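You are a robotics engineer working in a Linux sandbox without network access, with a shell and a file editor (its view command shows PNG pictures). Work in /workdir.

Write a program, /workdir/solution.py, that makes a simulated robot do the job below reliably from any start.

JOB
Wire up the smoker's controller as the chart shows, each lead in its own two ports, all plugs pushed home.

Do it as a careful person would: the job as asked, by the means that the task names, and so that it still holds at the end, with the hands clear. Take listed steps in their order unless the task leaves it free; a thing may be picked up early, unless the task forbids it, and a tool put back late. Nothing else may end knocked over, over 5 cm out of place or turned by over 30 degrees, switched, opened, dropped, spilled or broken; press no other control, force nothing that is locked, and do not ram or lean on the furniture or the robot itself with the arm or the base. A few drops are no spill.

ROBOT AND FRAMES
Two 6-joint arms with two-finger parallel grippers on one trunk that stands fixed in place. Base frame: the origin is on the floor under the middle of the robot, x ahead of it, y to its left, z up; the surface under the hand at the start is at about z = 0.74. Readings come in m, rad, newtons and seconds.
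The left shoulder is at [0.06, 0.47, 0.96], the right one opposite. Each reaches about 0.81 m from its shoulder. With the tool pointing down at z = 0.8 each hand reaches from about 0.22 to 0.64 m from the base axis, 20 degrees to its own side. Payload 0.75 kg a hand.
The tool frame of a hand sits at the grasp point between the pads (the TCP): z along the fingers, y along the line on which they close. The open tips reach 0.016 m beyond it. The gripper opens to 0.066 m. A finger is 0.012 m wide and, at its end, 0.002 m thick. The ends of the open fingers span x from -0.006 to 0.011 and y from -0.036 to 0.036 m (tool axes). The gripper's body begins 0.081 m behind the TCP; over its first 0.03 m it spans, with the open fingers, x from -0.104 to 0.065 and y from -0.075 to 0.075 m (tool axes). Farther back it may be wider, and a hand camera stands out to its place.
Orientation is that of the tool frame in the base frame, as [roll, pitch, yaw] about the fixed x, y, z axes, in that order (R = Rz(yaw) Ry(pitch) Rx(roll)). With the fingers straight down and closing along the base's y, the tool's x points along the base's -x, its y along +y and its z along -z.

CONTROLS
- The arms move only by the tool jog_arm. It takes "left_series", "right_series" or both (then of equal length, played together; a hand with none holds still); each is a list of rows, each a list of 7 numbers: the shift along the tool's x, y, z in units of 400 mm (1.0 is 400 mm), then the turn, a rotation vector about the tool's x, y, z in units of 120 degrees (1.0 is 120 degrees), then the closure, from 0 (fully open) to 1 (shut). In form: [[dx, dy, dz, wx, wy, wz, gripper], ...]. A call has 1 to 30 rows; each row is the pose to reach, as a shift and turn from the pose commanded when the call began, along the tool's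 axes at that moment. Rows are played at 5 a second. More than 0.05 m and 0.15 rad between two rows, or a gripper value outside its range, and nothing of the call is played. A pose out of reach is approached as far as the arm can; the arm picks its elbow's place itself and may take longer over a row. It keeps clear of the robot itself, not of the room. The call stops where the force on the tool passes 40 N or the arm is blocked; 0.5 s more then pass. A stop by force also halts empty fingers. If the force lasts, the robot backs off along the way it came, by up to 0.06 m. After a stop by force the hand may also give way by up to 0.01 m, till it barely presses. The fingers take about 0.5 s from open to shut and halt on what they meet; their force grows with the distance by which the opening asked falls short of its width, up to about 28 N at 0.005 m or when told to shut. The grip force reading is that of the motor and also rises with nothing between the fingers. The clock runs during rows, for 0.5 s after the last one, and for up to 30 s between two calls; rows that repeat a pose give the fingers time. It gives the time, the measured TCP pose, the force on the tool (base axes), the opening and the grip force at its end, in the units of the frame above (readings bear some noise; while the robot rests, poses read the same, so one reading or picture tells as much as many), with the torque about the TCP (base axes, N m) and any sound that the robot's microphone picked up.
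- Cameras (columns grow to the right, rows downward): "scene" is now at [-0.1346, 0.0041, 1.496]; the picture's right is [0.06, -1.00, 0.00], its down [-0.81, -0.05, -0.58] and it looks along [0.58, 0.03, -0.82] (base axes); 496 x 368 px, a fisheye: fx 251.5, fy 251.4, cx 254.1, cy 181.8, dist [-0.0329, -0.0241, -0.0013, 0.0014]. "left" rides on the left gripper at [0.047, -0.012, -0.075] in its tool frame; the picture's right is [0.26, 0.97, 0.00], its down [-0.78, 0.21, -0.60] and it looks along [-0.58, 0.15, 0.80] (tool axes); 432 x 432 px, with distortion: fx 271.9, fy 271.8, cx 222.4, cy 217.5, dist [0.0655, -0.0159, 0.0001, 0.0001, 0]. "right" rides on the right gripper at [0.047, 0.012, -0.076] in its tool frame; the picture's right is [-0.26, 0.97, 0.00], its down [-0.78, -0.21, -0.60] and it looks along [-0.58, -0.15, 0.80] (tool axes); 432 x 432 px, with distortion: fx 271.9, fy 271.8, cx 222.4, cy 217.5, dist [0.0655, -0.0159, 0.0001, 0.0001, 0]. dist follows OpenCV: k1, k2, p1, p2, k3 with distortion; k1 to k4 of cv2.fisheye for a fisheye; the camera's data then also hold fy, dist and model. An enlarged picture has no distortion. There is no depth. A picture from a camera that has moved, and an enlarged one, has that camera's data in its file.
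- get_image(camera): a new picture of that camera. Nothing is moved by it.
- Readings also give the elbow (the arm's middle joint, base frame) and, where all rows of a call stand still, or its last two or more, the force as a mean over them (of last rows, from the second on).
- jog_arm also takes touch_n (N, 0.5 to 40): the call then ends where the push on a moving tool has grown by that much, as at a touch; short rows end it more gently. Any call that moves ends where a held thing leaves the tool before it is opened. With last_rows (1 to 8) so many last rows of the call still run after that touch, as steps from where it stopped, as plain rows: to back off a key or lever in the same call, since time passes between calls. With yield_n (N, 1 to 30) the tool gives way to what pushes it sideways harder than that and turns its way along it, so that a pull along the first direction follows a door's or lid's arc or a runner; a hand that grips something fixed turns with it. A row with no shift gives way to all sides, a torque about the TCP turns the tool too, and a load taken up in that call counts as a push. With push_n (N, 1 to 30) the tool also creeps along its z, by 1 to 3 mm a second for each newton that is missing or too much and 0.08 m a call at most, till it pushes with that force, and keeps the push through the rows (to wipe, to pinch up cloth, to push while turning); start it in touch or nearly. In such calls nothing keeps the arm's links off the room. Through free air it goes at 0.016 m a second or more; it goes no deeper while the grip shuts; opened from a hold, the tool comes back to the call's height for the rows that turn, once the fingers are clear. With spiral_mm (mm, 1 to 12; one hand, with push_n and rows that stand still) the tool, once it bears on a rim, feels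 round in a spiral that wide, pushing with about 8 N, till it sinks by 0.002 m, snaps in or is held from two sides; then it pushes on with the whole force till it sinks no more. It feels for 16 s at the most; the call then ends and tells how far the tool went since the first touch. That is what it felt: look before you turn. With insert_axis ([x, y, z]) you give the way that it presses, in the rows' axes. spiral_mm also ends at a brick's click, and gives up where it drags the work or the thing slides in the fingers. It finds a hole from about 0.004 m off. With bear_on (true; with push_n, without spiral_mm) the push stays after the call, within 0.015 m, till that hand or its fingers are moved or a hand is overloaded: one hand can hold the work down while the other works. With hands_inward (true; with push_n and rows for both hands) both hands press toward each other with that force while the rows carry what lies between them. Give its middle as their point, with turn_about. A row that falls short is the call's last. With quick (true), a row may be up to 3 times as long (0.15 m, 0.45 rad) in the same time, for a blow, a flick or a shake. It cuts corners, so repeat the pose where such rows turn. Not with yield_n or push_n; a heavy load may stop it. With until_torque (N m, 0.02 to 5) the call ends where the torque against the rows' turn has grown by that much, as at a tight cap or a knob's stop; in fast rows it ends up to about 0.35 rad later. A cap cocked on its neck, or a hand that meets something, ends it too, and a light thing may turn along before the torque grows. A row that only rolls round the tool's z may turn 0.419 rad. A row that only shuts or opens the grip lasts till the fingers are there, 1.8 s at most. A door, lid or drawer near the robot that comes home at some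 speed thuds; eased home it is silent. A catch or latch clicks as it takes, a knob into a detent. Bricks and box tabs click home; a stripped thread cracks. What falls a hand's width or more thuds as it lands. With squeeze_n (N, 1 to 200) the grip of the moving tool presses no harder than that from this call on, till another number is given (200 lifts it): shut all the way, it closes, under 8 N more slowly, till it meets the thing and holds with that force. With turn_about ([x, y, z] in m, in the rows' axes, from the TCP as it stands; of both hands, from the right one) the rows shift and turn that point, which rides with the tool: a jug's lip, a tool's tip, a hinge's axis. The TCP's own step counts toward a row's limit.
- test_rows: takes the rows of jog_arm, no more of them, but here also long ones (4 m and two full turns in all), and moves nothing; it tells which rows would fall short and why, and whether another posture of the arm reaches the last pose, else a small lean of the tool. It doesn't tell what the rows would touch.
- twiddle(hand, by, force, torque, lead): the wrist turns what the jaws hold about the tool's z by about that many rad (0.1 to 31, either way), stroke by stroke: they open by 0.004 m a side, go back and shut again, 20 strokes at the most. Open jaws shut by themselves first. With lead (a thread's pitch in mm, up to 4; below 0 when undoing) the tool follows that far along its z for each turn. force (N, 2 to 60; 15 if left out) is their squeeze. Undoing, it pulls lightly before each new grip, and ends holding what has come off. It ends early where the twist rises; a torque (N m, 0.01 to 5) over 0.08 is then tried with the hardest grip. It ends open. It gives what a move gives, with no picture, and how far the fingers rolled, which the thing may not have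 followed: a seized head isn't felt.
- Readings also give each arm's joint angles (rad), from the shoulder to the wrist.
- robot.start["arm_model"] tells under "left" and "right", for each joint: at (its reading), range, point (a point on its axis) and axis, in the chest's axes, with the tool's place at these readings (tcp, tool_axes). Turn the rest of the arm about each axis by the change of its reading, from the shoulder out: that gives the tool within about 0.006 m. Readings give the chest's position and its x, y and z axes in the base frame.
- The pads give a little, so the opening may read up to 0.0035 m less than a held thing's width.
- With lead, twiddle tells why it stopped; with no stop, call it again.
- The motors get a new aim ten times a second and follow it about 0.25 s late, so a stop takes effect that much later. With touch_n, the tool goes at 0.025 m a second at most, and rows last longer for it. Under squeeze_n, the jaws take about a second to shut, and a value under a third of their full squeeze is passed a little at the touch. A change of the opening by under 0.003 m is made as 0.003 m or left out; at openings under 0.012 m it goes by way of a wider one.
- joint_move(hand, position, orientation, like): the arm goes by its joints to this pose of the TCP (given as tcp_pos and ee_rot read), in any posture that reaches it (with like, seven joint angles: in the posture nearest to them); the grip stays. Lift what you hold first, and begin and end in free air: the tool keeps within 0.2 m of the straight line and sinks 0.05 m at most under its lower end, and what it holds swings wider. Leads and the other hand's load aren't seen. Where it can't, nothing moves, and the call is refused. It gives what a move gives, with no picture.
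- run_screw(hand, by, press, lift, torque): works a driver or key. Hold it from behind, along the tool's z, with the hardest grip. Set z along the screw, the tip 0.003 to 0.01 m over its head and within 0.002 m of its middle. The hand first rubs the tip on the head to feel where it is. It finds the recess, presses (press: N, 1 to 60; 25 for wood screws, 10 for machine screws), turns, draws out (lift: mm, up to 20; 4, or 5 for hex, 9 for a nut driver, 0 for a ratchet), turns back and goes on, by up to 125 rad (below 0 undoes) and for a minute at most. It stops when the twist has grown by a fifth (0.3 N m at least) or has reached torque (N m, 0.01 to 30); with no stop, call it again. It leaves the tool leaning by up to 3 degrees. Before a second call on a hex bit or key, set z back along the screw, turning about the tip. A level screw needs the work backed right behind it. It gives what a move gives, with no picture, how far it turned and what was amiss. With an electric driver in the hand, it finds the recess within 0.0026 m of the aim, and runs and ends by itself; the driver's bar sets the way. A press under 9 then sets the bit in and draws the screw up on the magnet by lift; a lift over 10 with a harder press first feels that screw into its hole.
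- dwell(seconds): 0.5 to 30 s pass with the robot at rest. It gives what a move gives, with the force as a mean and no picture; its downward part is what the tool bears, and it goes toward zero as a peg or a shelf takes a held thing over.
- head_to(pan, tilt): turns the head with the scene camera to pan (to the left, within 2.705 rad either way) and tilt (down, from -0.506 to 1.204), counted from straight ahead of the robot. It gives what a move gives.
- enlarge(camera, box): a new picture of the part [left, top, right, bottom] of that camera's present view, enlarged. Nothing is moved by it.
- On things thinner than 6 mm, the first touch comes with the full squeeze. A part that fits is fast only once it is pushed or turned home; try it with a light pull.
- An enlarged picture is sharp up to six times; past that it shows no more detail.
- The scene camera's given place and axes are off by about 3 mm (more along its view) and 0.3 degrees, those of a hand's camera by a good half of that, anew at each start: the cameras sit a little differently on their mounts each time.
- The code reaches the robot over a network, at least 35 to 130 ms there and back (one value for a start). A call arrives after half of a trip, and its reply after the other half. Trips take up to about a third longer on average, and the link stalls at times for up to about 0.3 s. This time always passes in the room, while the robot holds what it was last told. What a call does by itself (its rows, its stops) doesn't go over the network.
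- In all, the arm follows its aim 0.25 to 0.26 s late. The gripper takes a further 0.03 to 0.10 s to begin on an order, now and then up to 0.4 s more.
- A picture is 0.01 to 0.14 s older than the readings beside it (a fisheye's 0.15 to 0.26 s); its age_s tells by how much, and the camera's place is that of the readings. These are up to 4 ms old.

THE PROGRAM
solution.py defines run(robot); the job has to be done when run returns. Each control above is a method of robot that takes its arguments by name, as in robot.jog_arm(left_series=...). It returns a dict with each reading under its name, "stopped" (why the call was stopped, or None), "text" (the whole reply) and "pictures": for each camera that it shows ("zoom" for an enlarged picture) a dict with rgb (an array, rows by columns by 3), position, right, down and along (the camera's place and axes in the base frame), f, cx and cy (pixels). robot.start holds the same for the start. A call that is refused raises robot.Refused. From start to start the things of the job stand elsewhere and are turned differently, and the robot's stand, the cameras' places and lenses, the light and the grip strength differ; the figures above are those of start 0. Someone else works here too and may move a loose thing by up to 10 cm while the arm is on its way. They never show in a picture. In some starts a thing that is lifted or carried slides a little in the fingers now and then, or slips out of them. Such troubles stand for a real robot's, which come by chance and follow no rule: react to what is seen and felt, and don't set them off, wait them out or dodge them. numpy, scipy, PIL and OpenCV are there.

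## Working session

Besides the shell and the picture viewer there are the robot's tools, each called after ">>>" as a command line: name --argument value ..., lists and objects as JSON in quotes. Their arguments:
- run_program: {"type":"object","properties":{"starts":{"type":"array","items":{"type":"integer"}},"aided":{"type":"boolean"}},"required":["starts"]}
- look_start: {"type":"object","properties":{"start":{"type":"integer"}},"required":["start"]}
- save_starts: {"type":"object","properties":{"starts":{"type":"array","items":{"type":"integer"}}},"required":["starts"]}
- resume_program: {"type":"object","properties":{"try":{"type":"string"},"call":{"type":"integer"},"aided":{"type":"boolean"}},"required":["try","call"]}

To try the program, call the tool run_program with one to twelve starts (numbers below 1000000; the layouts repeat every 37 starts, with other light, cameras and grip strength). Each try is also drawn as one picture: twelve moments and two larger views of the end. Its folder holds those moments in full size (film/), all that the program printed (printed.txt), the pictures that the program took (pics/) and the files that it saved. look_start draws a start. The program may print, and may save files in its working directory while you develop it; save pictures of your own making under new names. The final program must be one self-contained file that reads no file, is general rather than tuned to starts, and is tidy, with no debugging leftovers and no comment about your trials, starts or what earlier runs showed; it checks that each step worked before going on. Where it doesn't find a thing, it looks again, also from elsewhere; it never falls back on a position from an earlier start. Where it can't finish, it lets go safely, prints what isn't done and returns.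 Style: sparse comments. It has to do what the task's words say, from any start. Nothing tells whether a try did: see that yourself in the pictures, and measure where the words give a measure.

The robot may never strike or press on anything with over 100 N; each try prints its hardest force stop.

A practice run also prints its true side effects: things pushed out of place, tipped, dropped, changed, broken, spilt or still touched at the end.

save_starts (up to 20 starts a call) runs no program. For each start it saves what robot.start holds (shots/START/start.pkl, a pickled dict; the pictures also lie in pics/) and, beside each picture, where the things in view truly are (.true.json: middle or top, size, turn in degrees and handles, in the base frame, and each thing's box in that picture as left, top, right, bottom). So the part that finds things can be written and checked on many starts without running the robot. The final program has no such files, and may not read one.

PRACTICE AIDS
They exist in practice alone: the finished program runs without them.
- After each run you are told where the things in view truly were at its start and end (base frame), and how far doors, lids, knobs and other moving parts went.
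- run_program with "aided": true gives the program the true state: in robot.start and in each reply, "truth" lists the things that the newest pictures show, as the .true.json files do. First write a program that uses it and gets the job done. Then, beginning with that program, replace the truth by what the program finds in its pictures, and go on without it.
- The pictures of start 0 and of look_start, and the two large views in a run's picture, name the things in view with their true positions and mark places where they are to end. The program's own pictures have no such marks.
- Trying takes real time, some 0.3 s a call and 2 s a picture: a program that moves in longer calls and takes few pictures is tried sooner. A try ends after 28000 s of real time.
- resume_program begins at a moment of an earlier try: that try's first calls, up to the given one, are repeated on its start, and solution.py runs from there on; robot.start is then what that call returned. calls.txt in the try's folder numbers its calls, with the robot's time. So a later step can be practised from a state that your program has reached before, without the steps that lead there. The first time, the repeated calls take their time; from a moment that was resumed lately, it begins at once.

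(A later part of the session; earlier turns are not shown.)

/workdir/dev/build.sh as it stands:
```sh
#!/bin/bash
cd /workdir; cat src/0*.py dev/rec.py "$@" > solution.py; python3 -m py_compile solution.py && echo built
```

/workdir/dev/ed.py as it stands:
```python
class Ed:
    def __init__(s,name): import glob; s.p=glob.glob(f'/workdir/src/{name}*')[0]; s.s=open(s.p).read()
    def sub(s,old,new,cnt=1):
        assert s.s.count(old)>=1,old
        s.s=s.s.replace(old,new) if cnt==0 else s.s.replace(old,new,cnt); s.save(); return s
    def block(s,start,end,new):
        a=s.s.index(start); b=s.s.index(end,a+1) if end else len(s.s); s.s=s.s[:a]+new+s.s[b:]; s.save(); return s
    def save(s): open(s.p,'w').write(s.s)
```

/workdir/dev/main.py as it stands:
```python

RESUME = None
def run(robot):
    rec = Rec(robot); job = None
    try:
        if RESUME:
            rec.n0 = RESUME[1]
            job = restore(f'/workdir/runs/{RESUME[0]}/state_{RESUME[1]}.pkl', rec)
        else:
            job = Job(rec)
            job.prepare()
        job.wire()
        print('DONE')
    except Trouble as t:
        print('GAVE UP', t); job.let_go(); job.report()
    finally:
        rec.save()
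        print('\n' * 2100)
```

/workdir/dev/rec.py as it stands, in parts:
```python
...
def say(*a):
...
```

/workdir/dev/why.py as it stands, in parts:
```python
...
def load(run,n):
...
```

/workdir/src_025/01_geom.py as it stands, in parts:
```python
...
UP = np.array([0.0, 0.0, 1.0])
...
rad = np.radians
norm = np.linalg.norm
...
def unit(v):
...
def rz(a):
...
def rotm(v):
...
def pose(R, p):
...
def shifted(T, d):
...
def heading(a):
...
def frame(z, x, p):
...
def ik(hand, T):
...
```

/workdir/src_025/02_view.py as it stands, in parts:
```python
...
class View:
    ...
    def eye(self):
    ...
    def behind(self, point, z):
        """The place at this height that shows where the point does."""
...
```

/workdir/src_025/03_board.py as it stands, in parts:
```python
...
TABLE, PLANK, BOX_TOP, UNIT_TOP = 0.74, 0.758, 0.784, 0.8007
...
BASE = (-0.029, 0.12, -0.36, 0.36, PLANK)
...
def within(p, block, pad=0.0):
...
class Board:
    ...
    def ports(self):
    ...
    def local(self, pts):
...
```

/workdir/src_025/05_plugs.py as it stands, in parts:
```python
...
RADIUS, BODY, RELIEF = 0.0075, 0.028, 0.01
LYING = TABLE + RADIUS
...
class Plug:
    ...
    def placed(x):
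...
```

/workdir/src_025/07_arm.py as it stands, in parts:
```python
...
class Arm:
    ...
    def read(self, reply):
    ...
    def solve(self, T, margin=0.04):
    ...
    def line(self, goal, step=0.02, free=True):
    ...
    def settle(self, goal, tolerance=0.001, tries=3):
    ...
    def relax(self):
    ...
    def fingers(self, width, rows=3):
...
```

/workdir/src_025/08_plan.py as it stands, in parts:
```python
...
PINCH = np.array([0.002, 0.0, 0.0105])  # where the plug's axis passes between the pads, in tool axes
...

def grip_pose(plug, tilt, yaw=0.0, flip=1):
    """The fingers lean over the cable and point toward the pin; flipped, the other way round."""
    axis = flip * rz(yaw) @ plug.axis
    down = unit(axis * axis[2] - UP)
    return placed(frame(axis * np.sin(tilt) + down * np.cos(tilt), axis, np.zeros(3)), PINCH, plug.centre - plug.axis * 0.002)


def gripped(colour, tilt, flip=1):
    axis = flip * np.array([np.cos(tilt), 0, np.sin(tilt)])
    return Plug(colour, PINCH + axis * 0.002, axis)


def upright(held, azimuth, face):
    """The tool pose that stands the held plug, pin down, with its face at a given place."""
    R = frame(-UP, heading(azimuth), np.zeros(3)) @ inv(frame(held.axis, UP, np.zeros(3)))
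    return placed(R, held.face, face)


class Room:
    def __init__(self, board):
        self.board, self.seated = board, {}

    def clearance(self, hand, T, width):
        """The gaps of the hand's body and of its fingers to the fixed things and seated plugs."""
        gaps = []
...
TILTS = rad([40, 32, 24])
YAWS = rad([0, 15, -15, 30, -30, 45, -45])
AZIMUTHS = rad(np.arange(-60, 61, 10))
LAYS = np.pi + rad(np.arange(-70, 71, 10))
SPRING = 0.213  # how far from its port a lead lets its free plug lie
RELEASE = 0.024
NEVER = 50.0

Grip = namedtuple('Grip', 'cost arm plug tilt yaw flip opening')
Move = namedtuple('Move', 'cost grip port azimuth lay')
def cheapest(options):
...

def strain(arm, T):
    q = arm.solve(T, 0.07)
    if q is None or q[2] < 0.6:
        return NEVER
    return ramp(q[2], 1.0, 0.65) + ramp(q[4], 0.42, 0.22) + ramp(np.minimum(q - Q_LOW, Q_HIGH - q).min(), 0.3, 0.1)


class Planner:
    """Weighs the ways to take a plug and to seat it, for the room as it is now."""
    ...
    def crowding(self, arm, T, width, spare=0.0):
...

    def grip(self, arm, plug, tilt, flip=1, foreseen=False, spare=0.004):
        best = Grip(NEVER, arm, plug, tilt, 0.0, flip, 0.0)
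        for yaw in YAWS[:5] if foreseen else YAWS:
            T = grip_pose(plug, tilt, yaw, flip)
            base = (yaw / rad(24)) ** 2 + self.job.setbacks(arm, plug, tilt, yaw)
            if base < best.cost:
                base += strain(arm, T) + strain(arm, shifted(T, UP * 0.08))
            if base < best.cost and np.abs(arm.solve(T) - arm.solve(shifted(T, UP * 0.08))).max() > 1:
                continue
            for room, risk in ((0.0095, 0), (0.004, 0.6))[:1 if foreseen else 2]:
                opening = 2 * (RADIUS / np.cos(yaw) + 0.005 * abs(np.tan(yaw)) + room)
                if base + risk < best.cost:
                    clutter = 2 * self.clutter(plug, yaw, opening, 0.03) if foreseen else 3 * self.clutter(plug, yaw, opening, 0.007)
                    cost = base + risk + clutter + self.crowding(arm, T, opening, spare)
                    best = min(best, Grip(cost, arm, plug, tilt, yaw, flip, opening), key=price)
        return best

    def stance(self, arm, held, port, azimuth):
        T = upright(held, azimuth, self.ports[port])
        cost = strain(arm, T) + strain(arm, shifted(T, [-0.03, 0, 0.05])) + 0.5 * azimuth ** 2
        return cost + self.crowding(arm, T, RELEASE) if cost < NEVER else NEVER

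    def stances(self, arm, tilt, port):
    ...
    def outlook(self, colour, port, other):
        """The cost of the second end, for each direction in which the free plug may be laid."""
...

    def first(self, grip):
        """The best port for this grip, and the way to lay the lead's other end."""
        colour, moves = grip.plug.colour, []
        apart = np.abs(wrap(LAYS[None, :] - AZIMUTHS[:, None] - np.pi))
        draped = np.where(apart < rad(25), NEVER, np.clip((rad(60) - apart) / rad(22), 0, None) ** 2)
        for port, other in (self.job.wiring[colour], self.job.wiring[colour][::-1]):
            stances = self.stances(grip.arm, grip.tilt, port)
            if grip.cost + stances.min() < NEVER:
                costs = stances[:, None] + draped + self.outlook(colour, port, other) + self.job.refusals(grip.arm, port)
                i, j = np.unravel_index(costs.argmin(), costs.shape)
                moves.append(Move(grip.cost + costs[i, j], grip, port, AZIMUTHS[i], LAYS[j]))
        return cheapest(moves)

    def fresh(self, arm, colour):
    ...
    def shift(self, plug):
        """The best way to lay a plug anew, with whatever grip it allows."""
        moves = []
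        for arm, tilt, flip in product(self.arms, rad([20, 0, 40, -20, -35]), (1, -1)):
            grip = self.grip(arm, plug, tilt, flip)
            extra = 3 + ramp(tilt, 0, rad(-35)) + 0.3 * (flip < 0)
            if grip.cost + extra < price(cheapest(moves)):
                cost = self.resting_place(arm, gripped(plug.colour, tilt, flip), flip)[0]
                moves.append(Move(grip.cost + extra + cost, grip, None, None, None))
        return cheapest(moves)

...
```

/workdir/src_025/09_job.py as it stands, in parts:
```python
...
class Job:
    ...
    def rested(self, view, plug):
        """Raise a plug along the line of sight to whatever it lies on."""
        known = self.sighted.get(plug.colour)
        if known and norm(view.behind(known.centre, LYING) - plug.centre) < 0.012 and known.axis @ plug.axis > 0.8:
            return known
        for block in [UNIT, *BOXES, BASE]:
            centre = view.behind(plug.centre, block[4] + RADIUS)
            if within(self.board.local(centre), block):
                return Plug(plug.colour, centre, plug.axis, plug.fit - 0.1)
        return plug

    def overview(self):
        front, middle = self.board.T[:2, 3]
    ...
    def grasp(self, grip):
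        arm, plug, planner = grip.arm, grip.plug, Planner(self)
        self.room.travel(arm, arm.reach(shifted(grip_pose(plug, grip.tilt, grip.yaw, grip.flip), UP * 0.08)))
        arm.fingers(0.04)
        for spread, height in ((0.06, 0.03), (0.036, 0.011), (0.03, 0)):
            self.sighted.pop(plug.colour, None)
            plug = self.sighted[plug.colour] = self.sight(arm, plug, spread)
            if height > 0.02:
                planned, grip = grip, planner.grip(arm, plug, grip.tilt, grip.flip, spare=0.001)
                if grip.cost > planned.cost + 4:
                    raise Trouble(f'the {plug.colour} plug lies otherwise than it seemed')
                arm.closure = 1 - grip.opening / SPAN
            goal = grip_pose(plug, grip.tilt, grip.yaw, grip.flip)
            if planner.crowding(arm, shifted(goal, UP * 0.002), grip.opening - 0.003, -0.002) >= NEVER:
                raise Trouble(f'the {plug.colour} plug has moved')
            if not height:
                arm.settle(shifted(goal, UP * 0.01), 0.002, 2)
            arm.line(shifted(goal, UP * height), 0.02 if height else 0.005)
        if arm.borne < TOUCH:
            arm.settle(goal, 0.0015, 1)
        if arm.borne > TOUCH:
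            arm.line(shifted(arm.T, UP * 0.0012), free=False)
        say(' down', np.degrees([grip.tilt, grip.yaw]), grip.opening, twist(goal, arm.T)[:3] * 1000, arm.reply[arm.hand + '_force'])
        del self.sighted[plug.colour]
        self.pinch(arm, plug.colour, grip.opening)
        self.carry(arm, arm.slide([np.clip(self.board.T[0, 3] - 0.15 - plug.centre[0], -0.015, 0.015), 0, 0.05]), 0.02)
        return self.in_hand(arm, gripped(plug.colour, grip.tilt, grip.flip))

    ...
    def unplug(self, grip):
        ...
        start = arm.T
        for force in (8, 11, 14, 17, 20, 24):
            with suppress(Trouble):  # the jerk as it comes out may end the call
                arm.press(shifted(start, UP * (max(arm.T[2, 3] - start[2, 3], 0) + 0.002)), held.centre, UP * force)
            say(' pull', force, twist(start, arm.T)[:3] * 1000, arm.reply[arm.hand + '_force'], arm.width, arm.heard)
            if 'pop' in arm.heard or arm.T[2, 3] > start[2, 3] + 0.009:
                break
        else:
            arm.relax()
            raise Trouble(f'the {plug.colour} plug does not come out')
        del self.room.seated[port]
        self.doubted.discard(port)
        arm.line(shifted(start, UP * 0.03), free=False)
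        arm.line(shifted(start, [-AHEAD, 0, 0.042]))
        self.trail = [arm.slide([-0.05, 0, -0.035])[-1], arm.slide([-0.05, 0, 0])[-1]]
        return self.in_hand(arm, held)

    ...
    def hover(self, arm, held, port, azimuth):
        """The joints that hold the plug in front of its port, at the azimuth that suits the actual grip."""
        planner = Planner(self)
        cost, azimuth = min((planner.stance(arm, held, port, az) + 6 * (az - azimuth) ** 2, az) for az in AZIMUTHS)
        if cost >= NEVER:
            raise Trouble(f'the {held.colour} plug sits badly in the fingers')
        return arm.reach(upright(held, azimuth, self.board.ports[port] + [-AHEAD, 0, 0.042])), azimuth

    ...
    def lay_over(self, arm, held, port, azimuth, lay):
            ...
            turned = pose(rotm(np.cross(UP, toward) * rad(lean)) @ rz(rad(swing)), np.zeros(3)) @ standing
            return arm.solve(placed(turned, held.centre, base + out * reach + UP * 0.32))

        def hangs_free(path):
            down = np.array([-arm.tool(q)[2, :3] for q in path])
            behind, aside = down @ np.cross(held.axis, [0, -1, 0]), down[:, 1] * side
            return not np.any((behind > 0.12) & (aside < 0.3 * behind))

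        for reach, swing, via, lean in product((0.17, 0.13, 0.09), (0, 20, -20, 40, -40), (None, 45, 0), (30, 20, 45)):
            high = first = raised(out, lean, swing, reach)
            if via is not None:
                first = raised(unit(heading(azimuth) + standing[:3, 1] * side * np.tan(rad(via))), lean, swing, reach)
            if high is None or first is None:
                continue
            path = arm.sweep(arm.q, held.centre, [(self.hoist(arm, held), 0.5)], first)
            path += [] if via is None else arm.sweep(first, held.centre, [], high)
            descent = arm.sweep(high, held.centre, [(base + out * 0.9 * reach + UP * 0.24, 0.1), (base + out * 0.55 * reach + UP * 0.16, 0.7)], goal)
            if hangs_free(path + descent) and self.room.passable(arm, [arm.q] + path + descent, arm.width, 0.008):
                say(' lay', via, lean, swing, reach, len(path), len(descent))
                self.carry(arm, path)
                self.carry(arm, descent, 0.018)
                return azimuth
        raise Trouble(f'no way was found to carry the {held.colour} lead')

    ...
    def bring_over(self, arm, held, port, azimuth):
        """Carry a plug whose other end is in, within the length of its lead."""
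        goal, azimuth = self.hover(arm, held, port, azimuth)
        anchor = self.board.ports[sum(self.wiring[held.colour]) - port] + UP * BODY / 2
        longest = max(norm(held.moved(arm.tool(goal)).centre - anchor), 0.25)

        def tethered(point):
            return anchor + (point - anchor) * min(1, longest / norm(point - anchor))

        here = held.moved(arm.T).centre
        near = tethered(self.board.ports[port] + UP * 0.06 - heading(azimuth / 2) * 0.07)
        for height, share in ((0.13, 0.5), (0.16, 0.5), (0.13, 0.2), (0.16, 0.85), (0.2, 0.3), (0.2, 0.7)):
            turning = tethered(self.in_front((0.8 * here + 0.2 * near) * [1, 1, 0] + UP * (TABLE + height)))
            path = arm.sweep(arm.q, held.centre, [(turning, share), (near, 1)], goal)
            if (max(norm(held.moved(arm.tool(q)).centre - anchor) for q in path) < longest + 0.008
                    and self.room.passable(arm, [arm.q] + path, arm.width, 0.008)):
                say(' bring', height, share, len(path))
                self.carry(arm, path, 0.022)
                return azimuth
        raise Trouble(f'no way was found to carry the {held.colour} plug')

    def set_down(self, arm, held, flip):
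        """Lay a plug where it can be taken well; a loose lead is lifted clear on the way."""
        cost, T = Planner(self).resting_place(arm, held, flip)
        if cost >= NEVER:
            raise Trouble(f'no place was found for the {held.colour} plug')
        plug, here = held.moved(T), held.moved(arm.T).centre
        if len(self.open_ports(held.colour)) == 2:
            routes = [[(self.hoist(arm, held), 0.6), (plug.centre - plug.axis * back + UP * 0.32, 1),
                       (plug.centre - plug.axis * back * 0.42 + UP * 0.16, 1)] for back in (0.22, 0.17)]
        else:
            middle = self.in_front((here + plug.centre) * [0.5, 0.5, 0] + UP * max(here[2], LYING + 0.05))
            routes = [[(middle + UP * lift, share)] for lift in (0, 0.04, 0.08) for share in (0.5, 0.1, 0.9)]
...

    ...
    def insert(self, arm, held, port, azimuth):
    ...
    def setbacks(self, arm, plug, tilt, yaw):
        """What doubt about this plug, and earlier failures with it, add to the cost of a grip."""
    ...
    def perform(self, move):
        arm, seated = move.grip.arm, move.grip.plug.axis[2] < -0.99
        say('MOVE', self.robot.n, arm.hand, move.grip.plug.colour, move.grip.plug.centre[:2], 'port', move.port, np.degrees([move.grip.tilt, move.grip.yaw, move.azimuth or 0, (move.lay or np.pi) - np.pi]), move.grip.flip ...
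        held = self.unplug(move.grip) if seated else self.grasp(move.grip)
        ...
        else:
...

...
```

```bash
cd /workdir; cat > dev/w3.py <<'E'
exec(open('/workdir/dev/why.py').read().split("if __name__")[0])
def probe(run,n,hand,plug,tilt,yaw,port,az,lay):
    self=job=load(run,n); arm=job.arms[hand]; held=gripped(plug.colour,rad(tilt)); lay=np.pi+rad(lay)
    T=shifted(grip_pose(plug,rad(tilt),rad(yaw)),UP*0.05); arm.q=arm.reach(T); arm.width=0.0137
    goal,azimuth=job.hover(arm,held,port,rad(az)); print(run,'q',arm.q,'goal',goal)
    base, out = self.board.ports[port] * [1, 1, 0] + UP * TABLE, heading(lay)
    standing = upright(held, azimuth, np.zeros(3))
    for reach in (0.17,0.13):
      for lean in (45,30,20,10,0):
        row=[]
        for swing in (-60,-40,-20,0,20,40,60):
            turned = pose(rotm(np.cross(UP, out) * rad(lean)) @ rz(rad(swing)), np.zeros(3)) @ standing
            T=placed(turned, held.centre, base + out * reach + UP * 0.32); f=ik(hand,T)
            row.append('ok        ' if arm.solve(T) is not None else 'far       ' if not f else 'q4 %.2f   '%f[0][4] if f[0][4]<0.1 else str(np.round(f[0],1)))
        print(reach,lean,*row)
    P=Planner(job); print('outlook',np.round(P.outlook(plug.colour,port,sum(job.wiring[plug.colour])-port),1))
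    for a in P.arms:
        for p in job.wiring[plug.colour]: print(a.hand,p,[np.round(np.minimum(P.stances(a,t,p),50),1).min() for t in TILTS], np.round(P.outlook(plug.colour,p,sum(job.wiring[plug.colour])-p),1))
probe('025_start17',281,'right',Plug('orange',[0.416,-0.40,LYING],heading(rad(-90))),40,0,6,20,-50)
probe('025_start13',204,'right',Plug('orange',[0.35,-0.02,LYING],heading(rad(96))),40,-15,6,20,-40)
job=load('025_start22',414); arm=job.arms['left']
for t in (24,32,40):
  for az in (-40,-30,-20,-10,0):
    T=upright(gripped('red',rad(t)),rad(az),job.board.ports[7]); print(t,az,[np.round(q,2) for q in ik('left',T)[:1]],[np.round(q,2) for q in ik('left',shifted(T,[-0.03,0,0.05]))[:1]])
E
python3 dev/w3.py
```

```text
025_start17 q [ 0.5435  0.5802  1.8232 -0.6746  1.2245 -0.6835] goal [ 0.914   0.8145  1.1992 -0.9656  0.5343  1.214 ]
0.17 45 far        far        far        far        far        far        far       
0.17 30 far        far        far        far        far        far        far       
0.17 20 far        far        far        far        far        far        far       
0.17 10 far        far        far        far        far        far        far       
0.17 0 far        far        far        far        far        far        far       
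0.13 45 far        far        far        far        far        far        far       
0.13 30 far        far        far        far        far        far        far       
0.13 20 far        far        far        far        far        far        far       
0.13 10 far        far        far        far        far        far        far       
0.13 0 far        far        far        far        ok         ok         far       
outlook [ 8.1  3.9  3.7  3.9  4.   4.2  4.7  5.6  8.4 12.3 14.  14.  14.2 15.  16.3]
left 1 [np.float64(0.0), np.float64(0.2), np.float64(1.0)] [6.4 1.8 1.5 2.1 2.1 1.1 0.5 0.7 1.4 2.2 2.6 2.6 2.6 3.4 7.9]
left 6 [np.float64(0.1), np.float64(0.3), np.float64(1.1)] [ 8.1  3.9  3.7  3.9  4.   4.2  4.7  5.6  8.4 12.3 14.  14.  14.2 15.  16.3]
right 1 [np.float64(50.0), np.float64(50.0), np.float64(50.0)] [6.4 1.8 1.5 2.1 2.1 1.1 0.5 0.7 1.4 2.2 2.6 2.6 2.6 3.4 7.9]
right 6 [np.float64(0.2), np.float64(0.4), np.float64(1.2)] [ 8.1  3.9  3.7  3.9  4.   4.2  4.7  5.6  8.4 12.3 14.  14.  14.2 15.  16.3]
025_start13 q [0.8334 0.5743 1.8248 1.3195 0.3811 1.5217] goal [ 1.1322  0.9149  0.9907 -0.8463  0.7735  1.3975]
0.17 45 far        far        far        far        far        far        far       
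0.17 30 far        far        far        far        far        far        far       
0.17 20 far        far        far        far        far        far        far       
0.17 10 far        far        far        far        far        far        far       
0.17 0 far        far        far        far        far        far        far       
0.13 45 far        far        far        far        far        far        far       
0.13 30 far        far        far        far        far        far        far       
0.13 20 far        far        far        far        far        far        far       
0.13 10 far        far        far        far        far        far        far       
0.13 0 far        far        far        far        far        ok         far       
outlook [ 8.5  3.5  1.4  0.7  0.7  1.   1.6  2.1  1.8  0.9  0.6  0.7  1.6  6.2 13.4]
left 1 [np.float64(0.0), np.float64(0.2), np.float64(1.0)] [6.4 1.7 0.8 0.5 0.9 1.7 2.1 1.8 1.1 0.7 0.6 0.5 1.  2.5 7.3]
left 6 [np.float64(0.0), np.float64(0.2), np.float64(1.0)] [ 8.5  3.5  1.4  0.7  0.7  1.   1.6  2.1  1.8  0.9  0.6  0.7  1.6  6.2 13.4]
right 1 [np.float64(50.0), np.float64(50.0), np.float64(50.0)] [6.4 1.7 0.8 0.5 0.9 1.7 2.1 1.8 1.1 0.7 0.6 0.5 1.  2.5 7.3]
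right 6 [np.float64(0.6), np.float64(0.7), np.float64(1.5)] [ 8.5  3.5  1.4  0.7  0.7  1.   1.6  2.1  1.8  0.9  0.6  0.7  1.6  6.2 13.4]
24 -40 [array([ 0.88,  1.12,  0.9 , -1.75,  0.17,  1.83])] [array([ 0.92,  0.95,  1.08, -1.72,  0.21,  1.82])]
24 -30 [array([ 0.94,  1.17,  0.8 , -1.45,  0.38,  1.61])] [array([ 0.98,  0.99,  0.99, -1.47,  0.42,  1.65])]
24 -20 [array([ 0.99,  1.28,  0.58, -1.25,  0.61,  1.48])] [array([ 1.03,  1.07,  0.83, -1.31,  0.64,  1.56])]
24 -10 [] [array([ 1.07,  1.24,  0.48, -1.16,  0.89,  1.43])]
24 0 [] []
32 -40 [array([ 0.88,  1.14,  0.78, -0.61,  0.26,  0.69])] [array([ 0.92,  0.96,  0.97, -0.72,  0.28,  0.82])]
32 -30 [array([ 0.93,  1.19,  0.67, -0.86,  0.45,  1.03])] [array([ 0.97,  1.  ,  0.88, -0.93,  0.47,  1.12])]
32 -20 [array([ 0.97,  1.35,  0.34, -0.84,  0.72,  1.06])] [array([ 1.01,  1.1 ,  0.69, -0.95,  0.7 ,  1.21])]
32 -10 [] []
32 0 [] []
40 -40 [array([ 0.87,  1.21,  0.54, -0.26,  0.53,  0.34])] [array([ 0.91,  1.01,  0.79, -0.34,  0.51,  0.43])]
40 -30 [array([ 0.91,  1.32,  0.33, -0.46,  0.71,  0.62])] [array([ 0.96,  1.06,  0.68, -0.56,  0.65,  0.75])]
40 -20 [] [array([ 1.  ,  1.2 ,  0.41, -0.64,  0.88,  0.89])]
40 -10 [] []
40 0 [] []
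```

```bash
cd /workdir; cat > /tmp/e.py <<'E'
import sys; sys.path.insert(0,'dev')
from ed import Ed
p=Ed('08')
p.block('def grip_pose','def gripped','''def grip_pose(plug, tilt, yaw=0.0, flip=1, roll=0.0):
    """The fingers lean over the cable and point toward the pin; flipped, the other way round; rolled, from one side."""
    axis = flip * rz(yaw) @ plug.axis
    down = rotm(axis * roll) @ unit(axis * axis[2] - UP)
    pinch = PINCH + UP * abs(roll) * (0.007 + 0.018 * abs(tilt))  # the lower finger has to stay above the table
    return placed(frame(axis * np.sin(tilt) + down * np.cos(tilt), axis, np.zeros(3)), pinch, plug.centre - plug.axis * 0.002)


def lifted(T, height):
    """A pose higher up, in the plane between the fingers."""
    return shifted(T, height * unit(UP - T[:3, 1] * T[2, 1]))


''')
p.sub('''    return placed(R, held.face, face)

''','''    return placed(R, held.face, face)


def dangling(held, azimuth, swing, toward, lean, at):
    """The tool pose that holds a plug aloft, leaning from upright so that its lead hangs to one side."""
    turn = pose(rotm(np.cross(UP, toward) * lean) @ rz(swing), np.zeros(3))
    return placed(turn @ upright(held, azimuth, np.zeros(3)), held.centre, at)

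''')
p.sub("AZIMUTHS = rad(","ROLLS = rad([0, 15, -15])\nAZIMUTHS = rad(")
p.sub("SPRING = 0.213","SWINGS, LEANS = rad([0, 20, -20, 40, -40]), rad([30, 20, 45])\nSPRING = 0.213")
p.sub("namedtuple('Grip', 'cost arm plug tilt yaw flip opening')","namedtuple('Grip', 'cost arm plug tilt yaw flip opening roll', defaults=[0.0])")
p.block('    def grip(self','    def stance(self','''    def grip(self, arm, plug, tilt, flip=1, foreseen=False, spare=0.004, rolls=ROLLS[:1]):
        best = Grip(NEVER, arm, plug, tilt, 0.0, flip, 0.0)
        for roll, yaw in product(rolls, YAWS[:5] if foreseen else YAWS):
            T = grip_pose(plug, tilt, yaw, flip, roll)
            base = (yaw / rad(24)) ** 2 + 6 * abs(roll) + self.job.setbacks(arm, plug, tilt, yaw)
            if base < best.cost:
                base += strain(arm, T) + strain(arm, lifted(T, 0.08))
            if base < best.cost and np.abs(arm.solve(T) - arm.solve(lifted(T, 0.08))).max() > 1:
                continue
            for room, risk in ((0.0095, 0), (0.004, 0.6))[bool(roll):1 if foreseen else 2]:
                opening = 2 * (RADIUS / np.cos(yaw) + 0.005 * abs(np.tan(yaw)) + room)
                if base + risk < best.cost:
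                    clutter = 2 * self.clutter(plug, yaw, opening, 0.03) if foreseen else 3 * self.clutter(plug, yaw, opening, 0.007)
                    cost = base + risk + clutter + self.crowding(arm, T, opening, spare)
                    best = min(best, Grip(cost, arm, plug, tilt, yaw, flip, opening, roll), key=price)
        return best

''')
p.sub('''                i, j = np.unravel_index(costs.argmin(), costs.shape)
                moves.append(Move(grip.cost + costs[i, j], grip, port, AZIMUTHS[i], LAYS[j]))
        return cheapest(moves)
''','''                for i, j in zip(*np.unravel_index(np.argsort(costs, axis=None), costs.shape)):
                    if costs[i, j] >= NEVER or self.can_lay(grip.arm, grip.tilt, port, AZIMUTHS[i], LAYS[j]):
                        moves.append(Move(grip.cost + costs[i, j], grip, port, AZIMUTHS[i], LAYS[j]))
                        break
        return cheapest(moves)
''')
p.sub('''    def first(self, grip):''','''    def can_lay(self, arm, tilt, port, azimuth, lay):
        key = arm.hand, tilt, port, azimuth, lay
        if key not in self.known:
            at = (self.ports[port] + heading(lay) * 0.175) * [1, 1, 0] + UP * ALOFT
            poses = (dangling(gripped(None, tilt), azimuth, swing, heading(lay), lean, at) for swing, lean in product(SWINGS, LEANS))
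            self.known[key] = any(arm.solve(T) is not None for T in poses)
        return self.known[key]

    def first(self, grip):''')
p.sub("RELEASE = 0.024","ALOFT = TABLE + 0.32  # held this high, a lead's other plug just leaves the table\nRELEASE = 0.024")
p.sub("grip = self.grip(arm, plug, tilt, flip)\n","grip = self.grip(arm, plug, tilt, flip, rolls=side_leans(tilt))\n")
p.sub('''def strain(arm, T):''','''def side_leans(tilt):
    return ROLLS if abs(tilt) < rad(22) else ROLLS[:1]


def strain(arm, T):''')

j=Ed('09')
j.sub("arm.reach(shifted(grip_pose(plug, grip.tilt, grip.yaw, grip.flip), UP * 0.08))","arm.reach(lifted(grip_pose(plug, grip.tilt, grip.yaw, grip.flip, grip.roll), 0.08))")
j.sub("grip.flip, spare=0.001)","grip.flip, spare=0.001, rolls=side_leans(grip.tilt))")
j.sub("goal = grip_pose(plug, grip.tilt, grip.yaw, grip.flip)","goal = grip_pose(plug, grip.tilt, grip.yaw, grip.flip, grip.roll)")
j.sub("planner.crowding(arm, shifted(goal, UP * 0.002)","planner.crowding(arm, lifted(goal, 0.002)")
j.sub("arm.settle(shifted(goal, UP * 0.01), 0.002, 2)","arm.settle(lifted(goal, 0.01), 0.002, 2)")
j.sub("arm.line(shifted(goal, UP * height), 0.02","arm.line(lifted(goal, height), 0.02")
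j.sub("np.degrees([grip.tilt, grip.yaw]), grip.opening","np.degrees([grip.tilt, grip.yaw, grip.roll]), grip.opening")
j.block('''        standing = upright(held, azimuth, np.zeros(3))''','''        def hangs_free''','''        closing = upright(held, azimuth, np.zeros(3))[:3, 1]
        side = np.sign(closing @ out)

        def raised(toward, lean, swing, reach):
            return arm.solve(dangling(held, azimuth, swing, toward, lean, (base + out * reach) * [1, 1, 0] + UP * ALOFT))

''')
j.sub("product((0.17, 0.13, 0.09), (0, 20, -20, 40, -40), (None, 45, 0), (30, 20, 45))","product((0.17, 0.15, 0.13), SWINGS, (None, 45, 0), LEANS)")
j.sub("standing[:3, 1] * side","closing * side")
j.sub("say(' lay', via, lean, swing,","say(' lay', via, round(np.degrees(lean)), round(np.degrees(swing)),")
j.sub("for q in path) < longest + 0.008","for q in path) < max(longest, norm(here - anchor)) + 0.008")
j.sub("plug.axis * back + UP * 0.32, 1)","plug.axis * back + UP * (ALOFT - TABLE), 1)")
j.sub('''+ 6 * (az - azimuth) ** 2, az) for az in AZIMUTHS)''','''+ 6 * (az - azimuth) ** 2, az) for az in rad(np.arange(-60, 61, 5)))''')
j.sub('''        del self.room.seated[port]
        self.doubted.discard(port)
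        arm.line(shifted(start, UP * 0.03), free=False)
''','''        arm.relax()
        arm.line(shifted(start, UP * 0.03), 0.008, free=False)
        del self.room.seated[port]
        self.doubted.discard(port)
''')
j.sub('''                return Plug(plug.colour, centre, plug.axis, plug.fit - 0.1)
''','''                return Plug(plug.colour, centre, plug.axis, plug.fit - 0.1)
        if within(self.board.local(plug.centre - plug.axis * BODY / 2), BASE):
            return Plug(plug.colour, view.behind(plug.centre, LYING + 0.008), plug.axis - UP * 0.4, plug.fit - 0.1)
''')
j.sub("np.degrees([move.grip.tilt, move.grip.yaw, move.azimuth or 0, (move.lay or np.pi) - np.pi]), move.grip.flip, 'UNPLUG' * int(seated))","np.degrees([move.grip.tilt, move.grip.yaw, move.azimuth or 0, (move.lay or np.pi) - np.pi]), move.grip.flip, 'UNPLUG' * int(seated) + 'ROLL' * bool(move.grip.roll))")
E
python3 /tmp/e.py
cat > dev/zones.py <<'E'
exec(open('/workdir/dev/why.py').read().split("if __name__")[0])
job=load('025_start19',445); job.strands={}; job.failures=[]
full=dict(job.room.seated)
def best(P,plug):
    g=cheapest(P.grip(arm,plug,tilt,flip,rolls=side_leans(tilt)) for arm,tilt,flip in product(P.arms,rad([20,0,40,-20,-35]),(1,-1)))
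    return '  -- ' if g is None else f'{g.cost:4.1f}'+('r' if g.roll else ' ')
bx=float(sys.argv[1])
job.board.T=pose(np.eye(3),[bx,-0.04,0]); P=Planner(job)
for dx in eval(sys.argv[2]):
    row=[]
    for y,turn in ((0.36,-90+180),(0.3,90),(0.3,104),(0.3,76),(0.15,-90),(0.05,-90),(0.05,-104),(0.05,-76),(-0.05,90),(-0.05,104),(-0.05,76),(-0.15,90),(-0.3,-90),(-0.3,-104),(-0.3,-76),(-0.45,-90)):
        row.append(best(P,Plug('orange',[bx+dx,y-0.04,LYING],heading(rad(turn)),0.9)))
    print(bx,dx,*row,flush=True)
E
(python3 dev/zones.py 0.503 "(-0.04,-0.043,-0.046,-0.05,-0.055)" > /tmp/z1 &  python3 dev/zones.py 0.45 "(-0.235,-0.24,-0.245,-0.25,-0.255)" > /tmp/z2; wait); cat /tmp/z1 /tmp/z2
```

```text
0.503 -0.04  2.2    --    --    --    --    --    --    --    --    --    --    --    --    --    --   0.0 
0.503 -0.043  2.2    --    --    --    --    --    --    --    --    --    --    --    --    --    --   0.0 
0.503 -0.046  2.2   3.1r  4.2r  2.9r  3.1r  3.3r  3.4r  2.9r  3.1r  3.5r  2.9r  3.1r  3.2r  4.2r  2.9r  0.0 
0.503 -0.05  1.0   1.4   1.3   1.0   1.4   2.2r  2.2r  1.2   2.2r  2.2r  2.2r  1.4   1.4   1.3   1.7   0.0 
0.503 -0.055  0.6   0.6   0.6   0.5   0.6   1.0   1.8   0.6   2.2r  2.0   1.9   0.6   0.6   0.6   0.6   0.0 
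0.45 -0.235  3.0r  3.0r  3.4r  3.5r  3.0r  3.0r  3.4r  3.5r  3.0r  3.4r  3.5r  3.0r  3.0r  3.4r  3.5r  3.0r
0.45 -0.24  3.4r  3.4r  3.7   3.7r  3.4r  3.4r  3.6r  3.7r  3.4r  3.6r  3.9r  3.4r  3.4r  3.7   3.7r  3.4r
0.45 -0.245  3.6r  3.6r  4.2r  4.5r  3.6r  3.6r  4.2r  4.5r  3.6r  4.2r  4.5r  3.6r  3.6r  4.2r  4.5r  3.6r
0.45 -0.25   --    --    --    --    --    --    --    --    --    --    --    --    --    --    --    -- 
0.45 -0.255   --    --    --    --    --    --    --    --    --    --    --    --    --    --    --    -- 
```

```bash
cd /workdir; sed -i "s/^RESUME = .*/RESUME = ('025_start19', 445)/" dev/main.py; dev/build.sh dev/main.py
```

```text
built
```

>>> resume_program --try "025_start19" --call 445

```text
start 19: the program ran to its end; ended at 782 s after 99 calls; force stops 0; side effects: none; picture: runs/026_start19/film.png
truly, at the start (base frame, m): red lead middle [0.406, 0.274, 0.744]; red plug middle [0.459, 0.117, 0.747], turned -170.0 degrees; orange lead middle [0.459, -0.194, 0.743]; orange plug middle [0.454, -0.029, 0.747], turned 12.0 degrees; orange plug middle [0.464, -0.36, 0.747], turned 5.0 degrees; purple lead middle [0.371, 0.071, 0.743]; purple plug middle [0.328, 0.231, 0.747], turned 25.0 degrees; purple plug middle [0.413, -0.089, 0.747], turned 18.0 degrees; yellow lead middle [0.415, 0.185, 0.743]; yellow plug middle [0.415, 0.353, 0.747], turned 8.0 degrees; yellow plug middle [0.415, 0.017, 0.747], turned 3.0 degrees; green lead middle [0.375, -0.328, 0.743]; green plug middle [0.331, -0.166, 0.747], turned 19.0 degrees; green plug middle [0.418, -0.491, 0.747], turned 22.0 degrees; blue lead middle [0.289, -0.269, 0.743]; blue plug middle [0.264, -0.105, 0.747], turned 11.0 degrees
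truly, at the end (base frame, m): red lead middle [0.512, 0.151, 0.838]; red plug middle [0.517, 0.013, 0.815], turned 50.0 degrees; orange lead middle [0.518, 0.154, 0.848]; orange plug middle [0.516, 0.048, 0.815], turned 143.0 degrees; purple lead middle [0.511, 0.051, 0.833]; purple plug middle [0.504, 0.12, 0.798], turned 37.0 degrees; purple plug middle [0.516, -0.057, 0.814], turned 8.0 degrees; yellow lead middle [0.539, -0.109, 0.854]; yellow plug middle [0.503, -0.2, 0.795], turned 137.0 degrees; yellow plug middle [0.516, -0.023, 0.812], turned 155.0 degrees; green lead middle [0.542, -0.206, 0.879]; green plug middle [0.516, -0.128, 0.812], turned -16.0 degrees; green plug middle [0.503, -0.275, 0.795], turned -178.0 degrees; blue lead middle [0.507, -0.23, 0.84]; blue plug middle [0.503, -0.348, 0.798], turned 165.0 degrees
135
 dab [0. 0.] [ 0.7 -0. -2.2]
  push 7 [1. 0.3 4.3] [-1.7 1.6 13. ] 
  push 11 [ 0.7348 0.1138 -0.779 ] [-3.2 0.5 18. ] snap
 stands 0.5938 [ 0.0551 -0.0427 -0.0094]
 seated True [ 0.0551 -0.0427 -0.0094] [ 0.0009 -0.0044 -1.  ]
MARK 541 t 780
inspect 0:0.64/0.5 2:0.71/0.4 1:0.82/-0.5 11:0.84/0.2 10:0.83/-0.9 7:0.86/0.4 8:0.87/-0.3 9:0.86/-0.2 6:0.76/0.2 4:0.80/0.2 5:0.64/1.2 3:0.81/-0.2
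DONE
```

```bash
cd /workdir; grep -v "^$" runs/026_start19/printed.txt | head -24 | cut -c1-200; dev/sum.sh 026; python3 dev/pick.py 4 330 026_19:6-20,s36m,s36r; sed -i "s/^RESUME = .*/RESUME = ('025_start20', 427)/" dev/main.py; dev/build.sh dev/main.py
```

```text
MARK 445 t 638
inspect 0:0.62/0.4 2:0.68/0.5 11:0.82/0.2 10:0.82/-1.1 7:0.86/0.0 8:0.87/-0.3 9:0.76/-0.1 4:0.80/0.2 5:0.64/1.2 3:0.81/-0.2
survey ora0:0.455/-0.034/90/0.90,0.466/-0.367/-84/0.84
options ora:5.9
MOVE 451 right orange [ 0.4552 -0.034 ] port None [0. 0. 0. 0.] 1 ROLL
 sight 2 0.8313 [ 0.4542 -0.0331 0.7478] [-0.0313 0.9994 0.0145]
 sight 3 0.825 [ 0.4542 -0.0325 0.7486] [-0.0307 0.9995 0.0095]
 sight 2 0.8187 [ 0.4545 -0.0326 0.7488] [-0.0311 0.9994 0.0181]
 down [ 0.  0. -15.] 0.023 [ 0.8882 -0.2808 -0.6895] [-1.2 0.2 5. ]
 in hand 1 0.6687 [ 4.6 -0.2 12. ] [-0.6927 1.1172] 0.0137
 set down 0.4704 [ 0.3735 -0.05  0.7475] [ 0.0121 -0.9999 -0.  ]
MARK 469 t 683
inspect 0:0.64/0.4 2:0.68/0.5 11:0.83/0.2 10:0.81/-0.9 7:0.86/0.0 8:0.87/-0.3 9:0.79/-0.1 4:0.80/0.2 5:0.64/1.2 3:0.81/-0.1
survey ora0:0.401/0.279/84/0.94,0.379/-0.050/-102/0.93
options ora:0.6
MOVE 475 left orange [0.4012 0.279 ] port 1 [ 40.  0. 40. -20.] 1 
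 sight 2 0.8875 [0.4002 0.2766 0.7506] [0.0722 0.9967 0.0359]
 sight 3 0.8875 [0.4004 0.2767 0.749 ] [0.0746 0.9972 0.0007]
 sight 3 0.8688 [0.4003 0.2771 0.7474] [0.0679 0.9976 0.0146]
 down [40. 0. 0.] 0.034 [ 0.4851 -0.1685 0.2372] [-7.6 9.  8.2]
 in hand 1 0.625 [ 4.5 0.1 13.2] [-0.4 39.7] 0.0133
 lay None 30 20 0.17 28 11
 in hand 1 0.7125 [ 5.1 0. 12.8] [-0.1 39.4] 0.0137
 ring 0.9615 [-0.4834 0.9998 -0.2791]
== 026_start19
451 r ora 0.46,-0.03 pNone [0 0 0 0] ROLL
475 l ora 0.40,0.28 p1 [40 0 40 -20]  L0.17. T0.3
512 l ora 0.37,0.23 p6 [24 -15 0 0] . T-0.0 !DONE
6
built
```

View /workdir/pics/m.png

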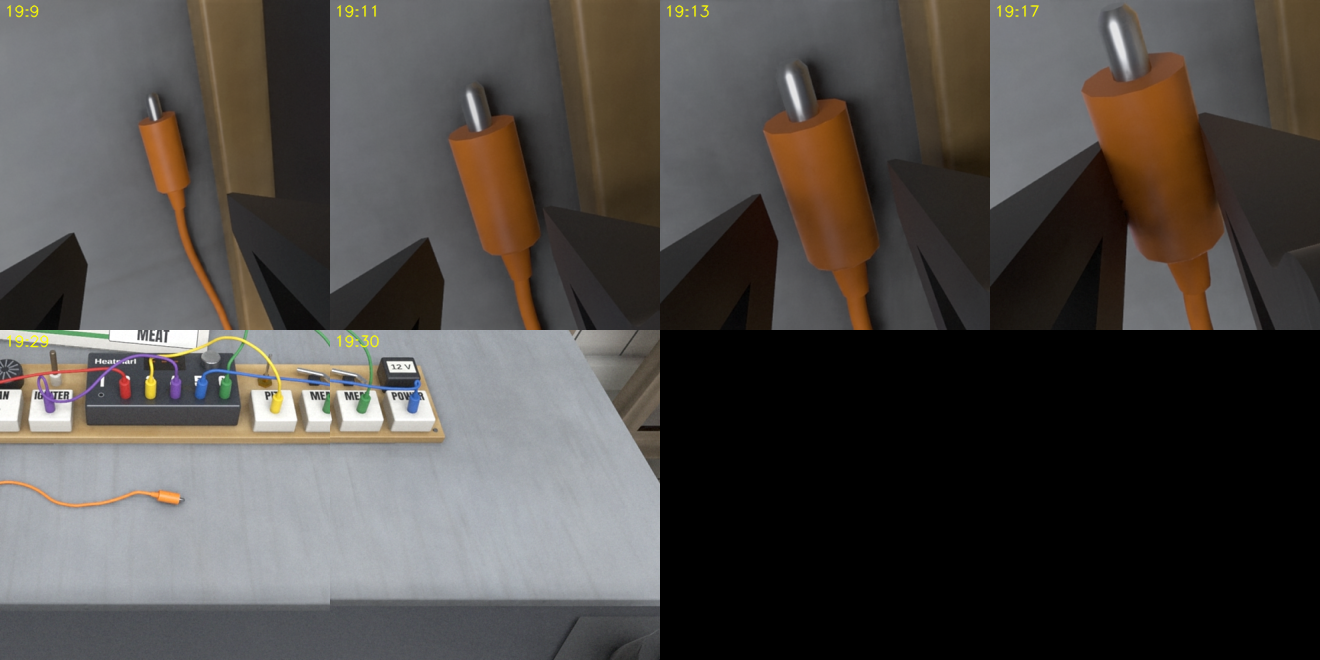

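>>> resume_program --try "025_start20" --call 427

```text
start 20: the program ran to its end; ended at 722 s after 108 calls; force stops 0; side effects: none; picture: runs/027_start20/film.png
truly, at the start (base frame, m): red lead middle [0.204, 0.131, 0.743]; red plug middle [0.204, 0.297, 0.747], turned 4.0 degrees; orange lead middle [0.357, -0.287, 0.743]; orange plug middle [0.375, -0.122, 0.747], turned 4.0 degrees; orange plug middle [0.339, -0.451, 0.747], turned -3.0 degrees; purple lead middle [0.264, 0.128, 0.743]; purple plug middle [0.238, 0.292, 0.747], turned 19.0 degrees; purple plug middle [0.289, -0.036, 0.747], turned 12.0 degrees; yellow lead middle [0.38, 0.131, 0.743]; yellow plug middle [0.386, 0.299, 0.747], turned 8.0 degrees; yellow plug middle [0.373, -0.037, 0.747], turned 1.0 degrees; green lead middle [0.227, -0.306, 0.743]; blue lead middle [0.293, -0.266, 0.743]; blue plug middle [0.322, -0.103, 0.747], turned -8.0 degrees; wiring chart middle [0.73, -0.162, 0.873], turned -96.0 degrees
truly, at the end (base frame, m): red lead middle [0.456, 0.143, 0.85]; red plug middle [0.453, 0.269, 0.797], turned 47.0 degrees; orange lead middle [0.473, 0.145, 0.88]; purple lead middle [0.449, 0.046, 0.831]; yellow lead middle [0.48, -0.118, 0.882]; yellow plug middle [0.453, -0.2, 0.795], turned 153.0 degrees; green lead middle [0.447, -0.224, 0.848]; green plug middle [0.453, -0.275, 0.795], turned -40.0 degrees; green plug middle [0.466, -0.128, 0.812], turned -117.0 degrees; blue lead middle [0.467, -0.22, 0.841]; blue plug middle [0.453, -0.349, 0.798], turned -15.0 degrees
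ab [0. 0.] [-0.663  0.1315 -1.9821]
  push 7 [-0.7 0.  4.3] [-1.9 3.1 13.8] 
  push 11 [-0.9949 0.1347 -0.8338] [-1.8 6.6 17.2] snap
 stands 0.7 [-0.3497 0.2773 0.0631]
 seated True [-0.3497 0.2773 0.0631] [-0.0005 -0.0352 -0.9994]
MARK 532 t 720
inspect 1:0.84/0.6 2:0.65/0.3 0:0.78/0.3 6:0.85/-0.1 10:0.78/-0.5 9:0.80/-0.4 8:0.86/-0.2 11:0.86/-0.3 7:0.59/0.1 5:0.82/0.9 3:0.82/0.0 4:0.68/0.3
DONE
```

```bash
cd /workdir; grep -v "^$" runs/027_start20/printed.txt | head -26 | cut -c1-200; dev/sum.sh 027; python3 dev/pick.py 4 330 027_20:6-32
```

```text
MARK 427 t 573
inspect 1:0.84/0.7 2:0.67/0.4 6:0.79/-0.3 10:0.77/-0.4 9:0.78/-0.2 8:0.87/-0.1 11:0.85/-0.2 5:0.82/0.9 3:0.82/0.0 4:0.68/0.4
survey
options
survey
options
survey red0:0.204/0.295/90/0.95
options red:7.0
MOVE 438 left red [0.2043 0.295 ] port None [0. 0. 0. 0.] 1 ROLL
 sight 2 0.8375 [0.2049 0.2955 0.748 ] [ 0.014  0.9999 -0.0032]
 sight 3 0.8313 [0.2045 0.2953 0.7484] [0.017 0.9994 0.0312]
 sight 3 0.825 [0.2044 0.2948 0.7481] [0.0161 0.9997 0.017 ]
 down [ 0. 0. 15.] 0.023 [ 0.8343 -0.2507 0.942 ] [ 7.7 -6.5 -9. ]
 in hand 7 0.7562 [ 4.1 0.8 13.2] [-0.16 -0.15] 0.0134
 set down 0.311 [0.3562 0.05  0.7475] [ 0.0028 -1.   0.  ]
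MARK 457 t 625
inspect 1:0.84/0.8 2:0.64/0.5 6:0.79/-0.3 10:0.71/-0.1 9:0.78/0.0 8:0.87/-0.1 11:0.86/-0.2 5:0.82/0.9 3:0.82/0.0 4:0.68/0.3
survey red0:0.358/0.051/-90/0.93,0.225/0.353/120/0.74
options red:0.8
MOVE 463 left red [0.3583 0.051 ] port 0 [ 40.  0. 20. -40.] 1 
 sight 2 0.8562 [0.3563 0.0498 0.7485] [ 0.0505 -0.9948 -0.0885]
 sight 3 0.8812 [0.3559 0.0497 0.7482] [ 0.0525 -0.9963 -0.0675]
 sight 3 0.875 [0.3557 0.0496 0.7488] [ 0.0508 -0.9962 -0.0705]
 down [40. 0. 0.] 0.034 [1.2102 0.0483 0.7817] [-9.1 7.4 5.5]
 in hand 7 0.575 [ 3.5 0.8 13.5] [-1.4 38.2] 0.0138
 lay None 30 0 0.17 24 11
== 027_start20
438 l red 0.20,0.29 pNone [0 0 0 0] ROLL
463 l red 0.36,0.05 p0 [40 0 20 -40]  L0.17. T-0.3
500 l red 0.25,0.38 p7 [40 0 0 0] . T0.1 !DONE
6
```

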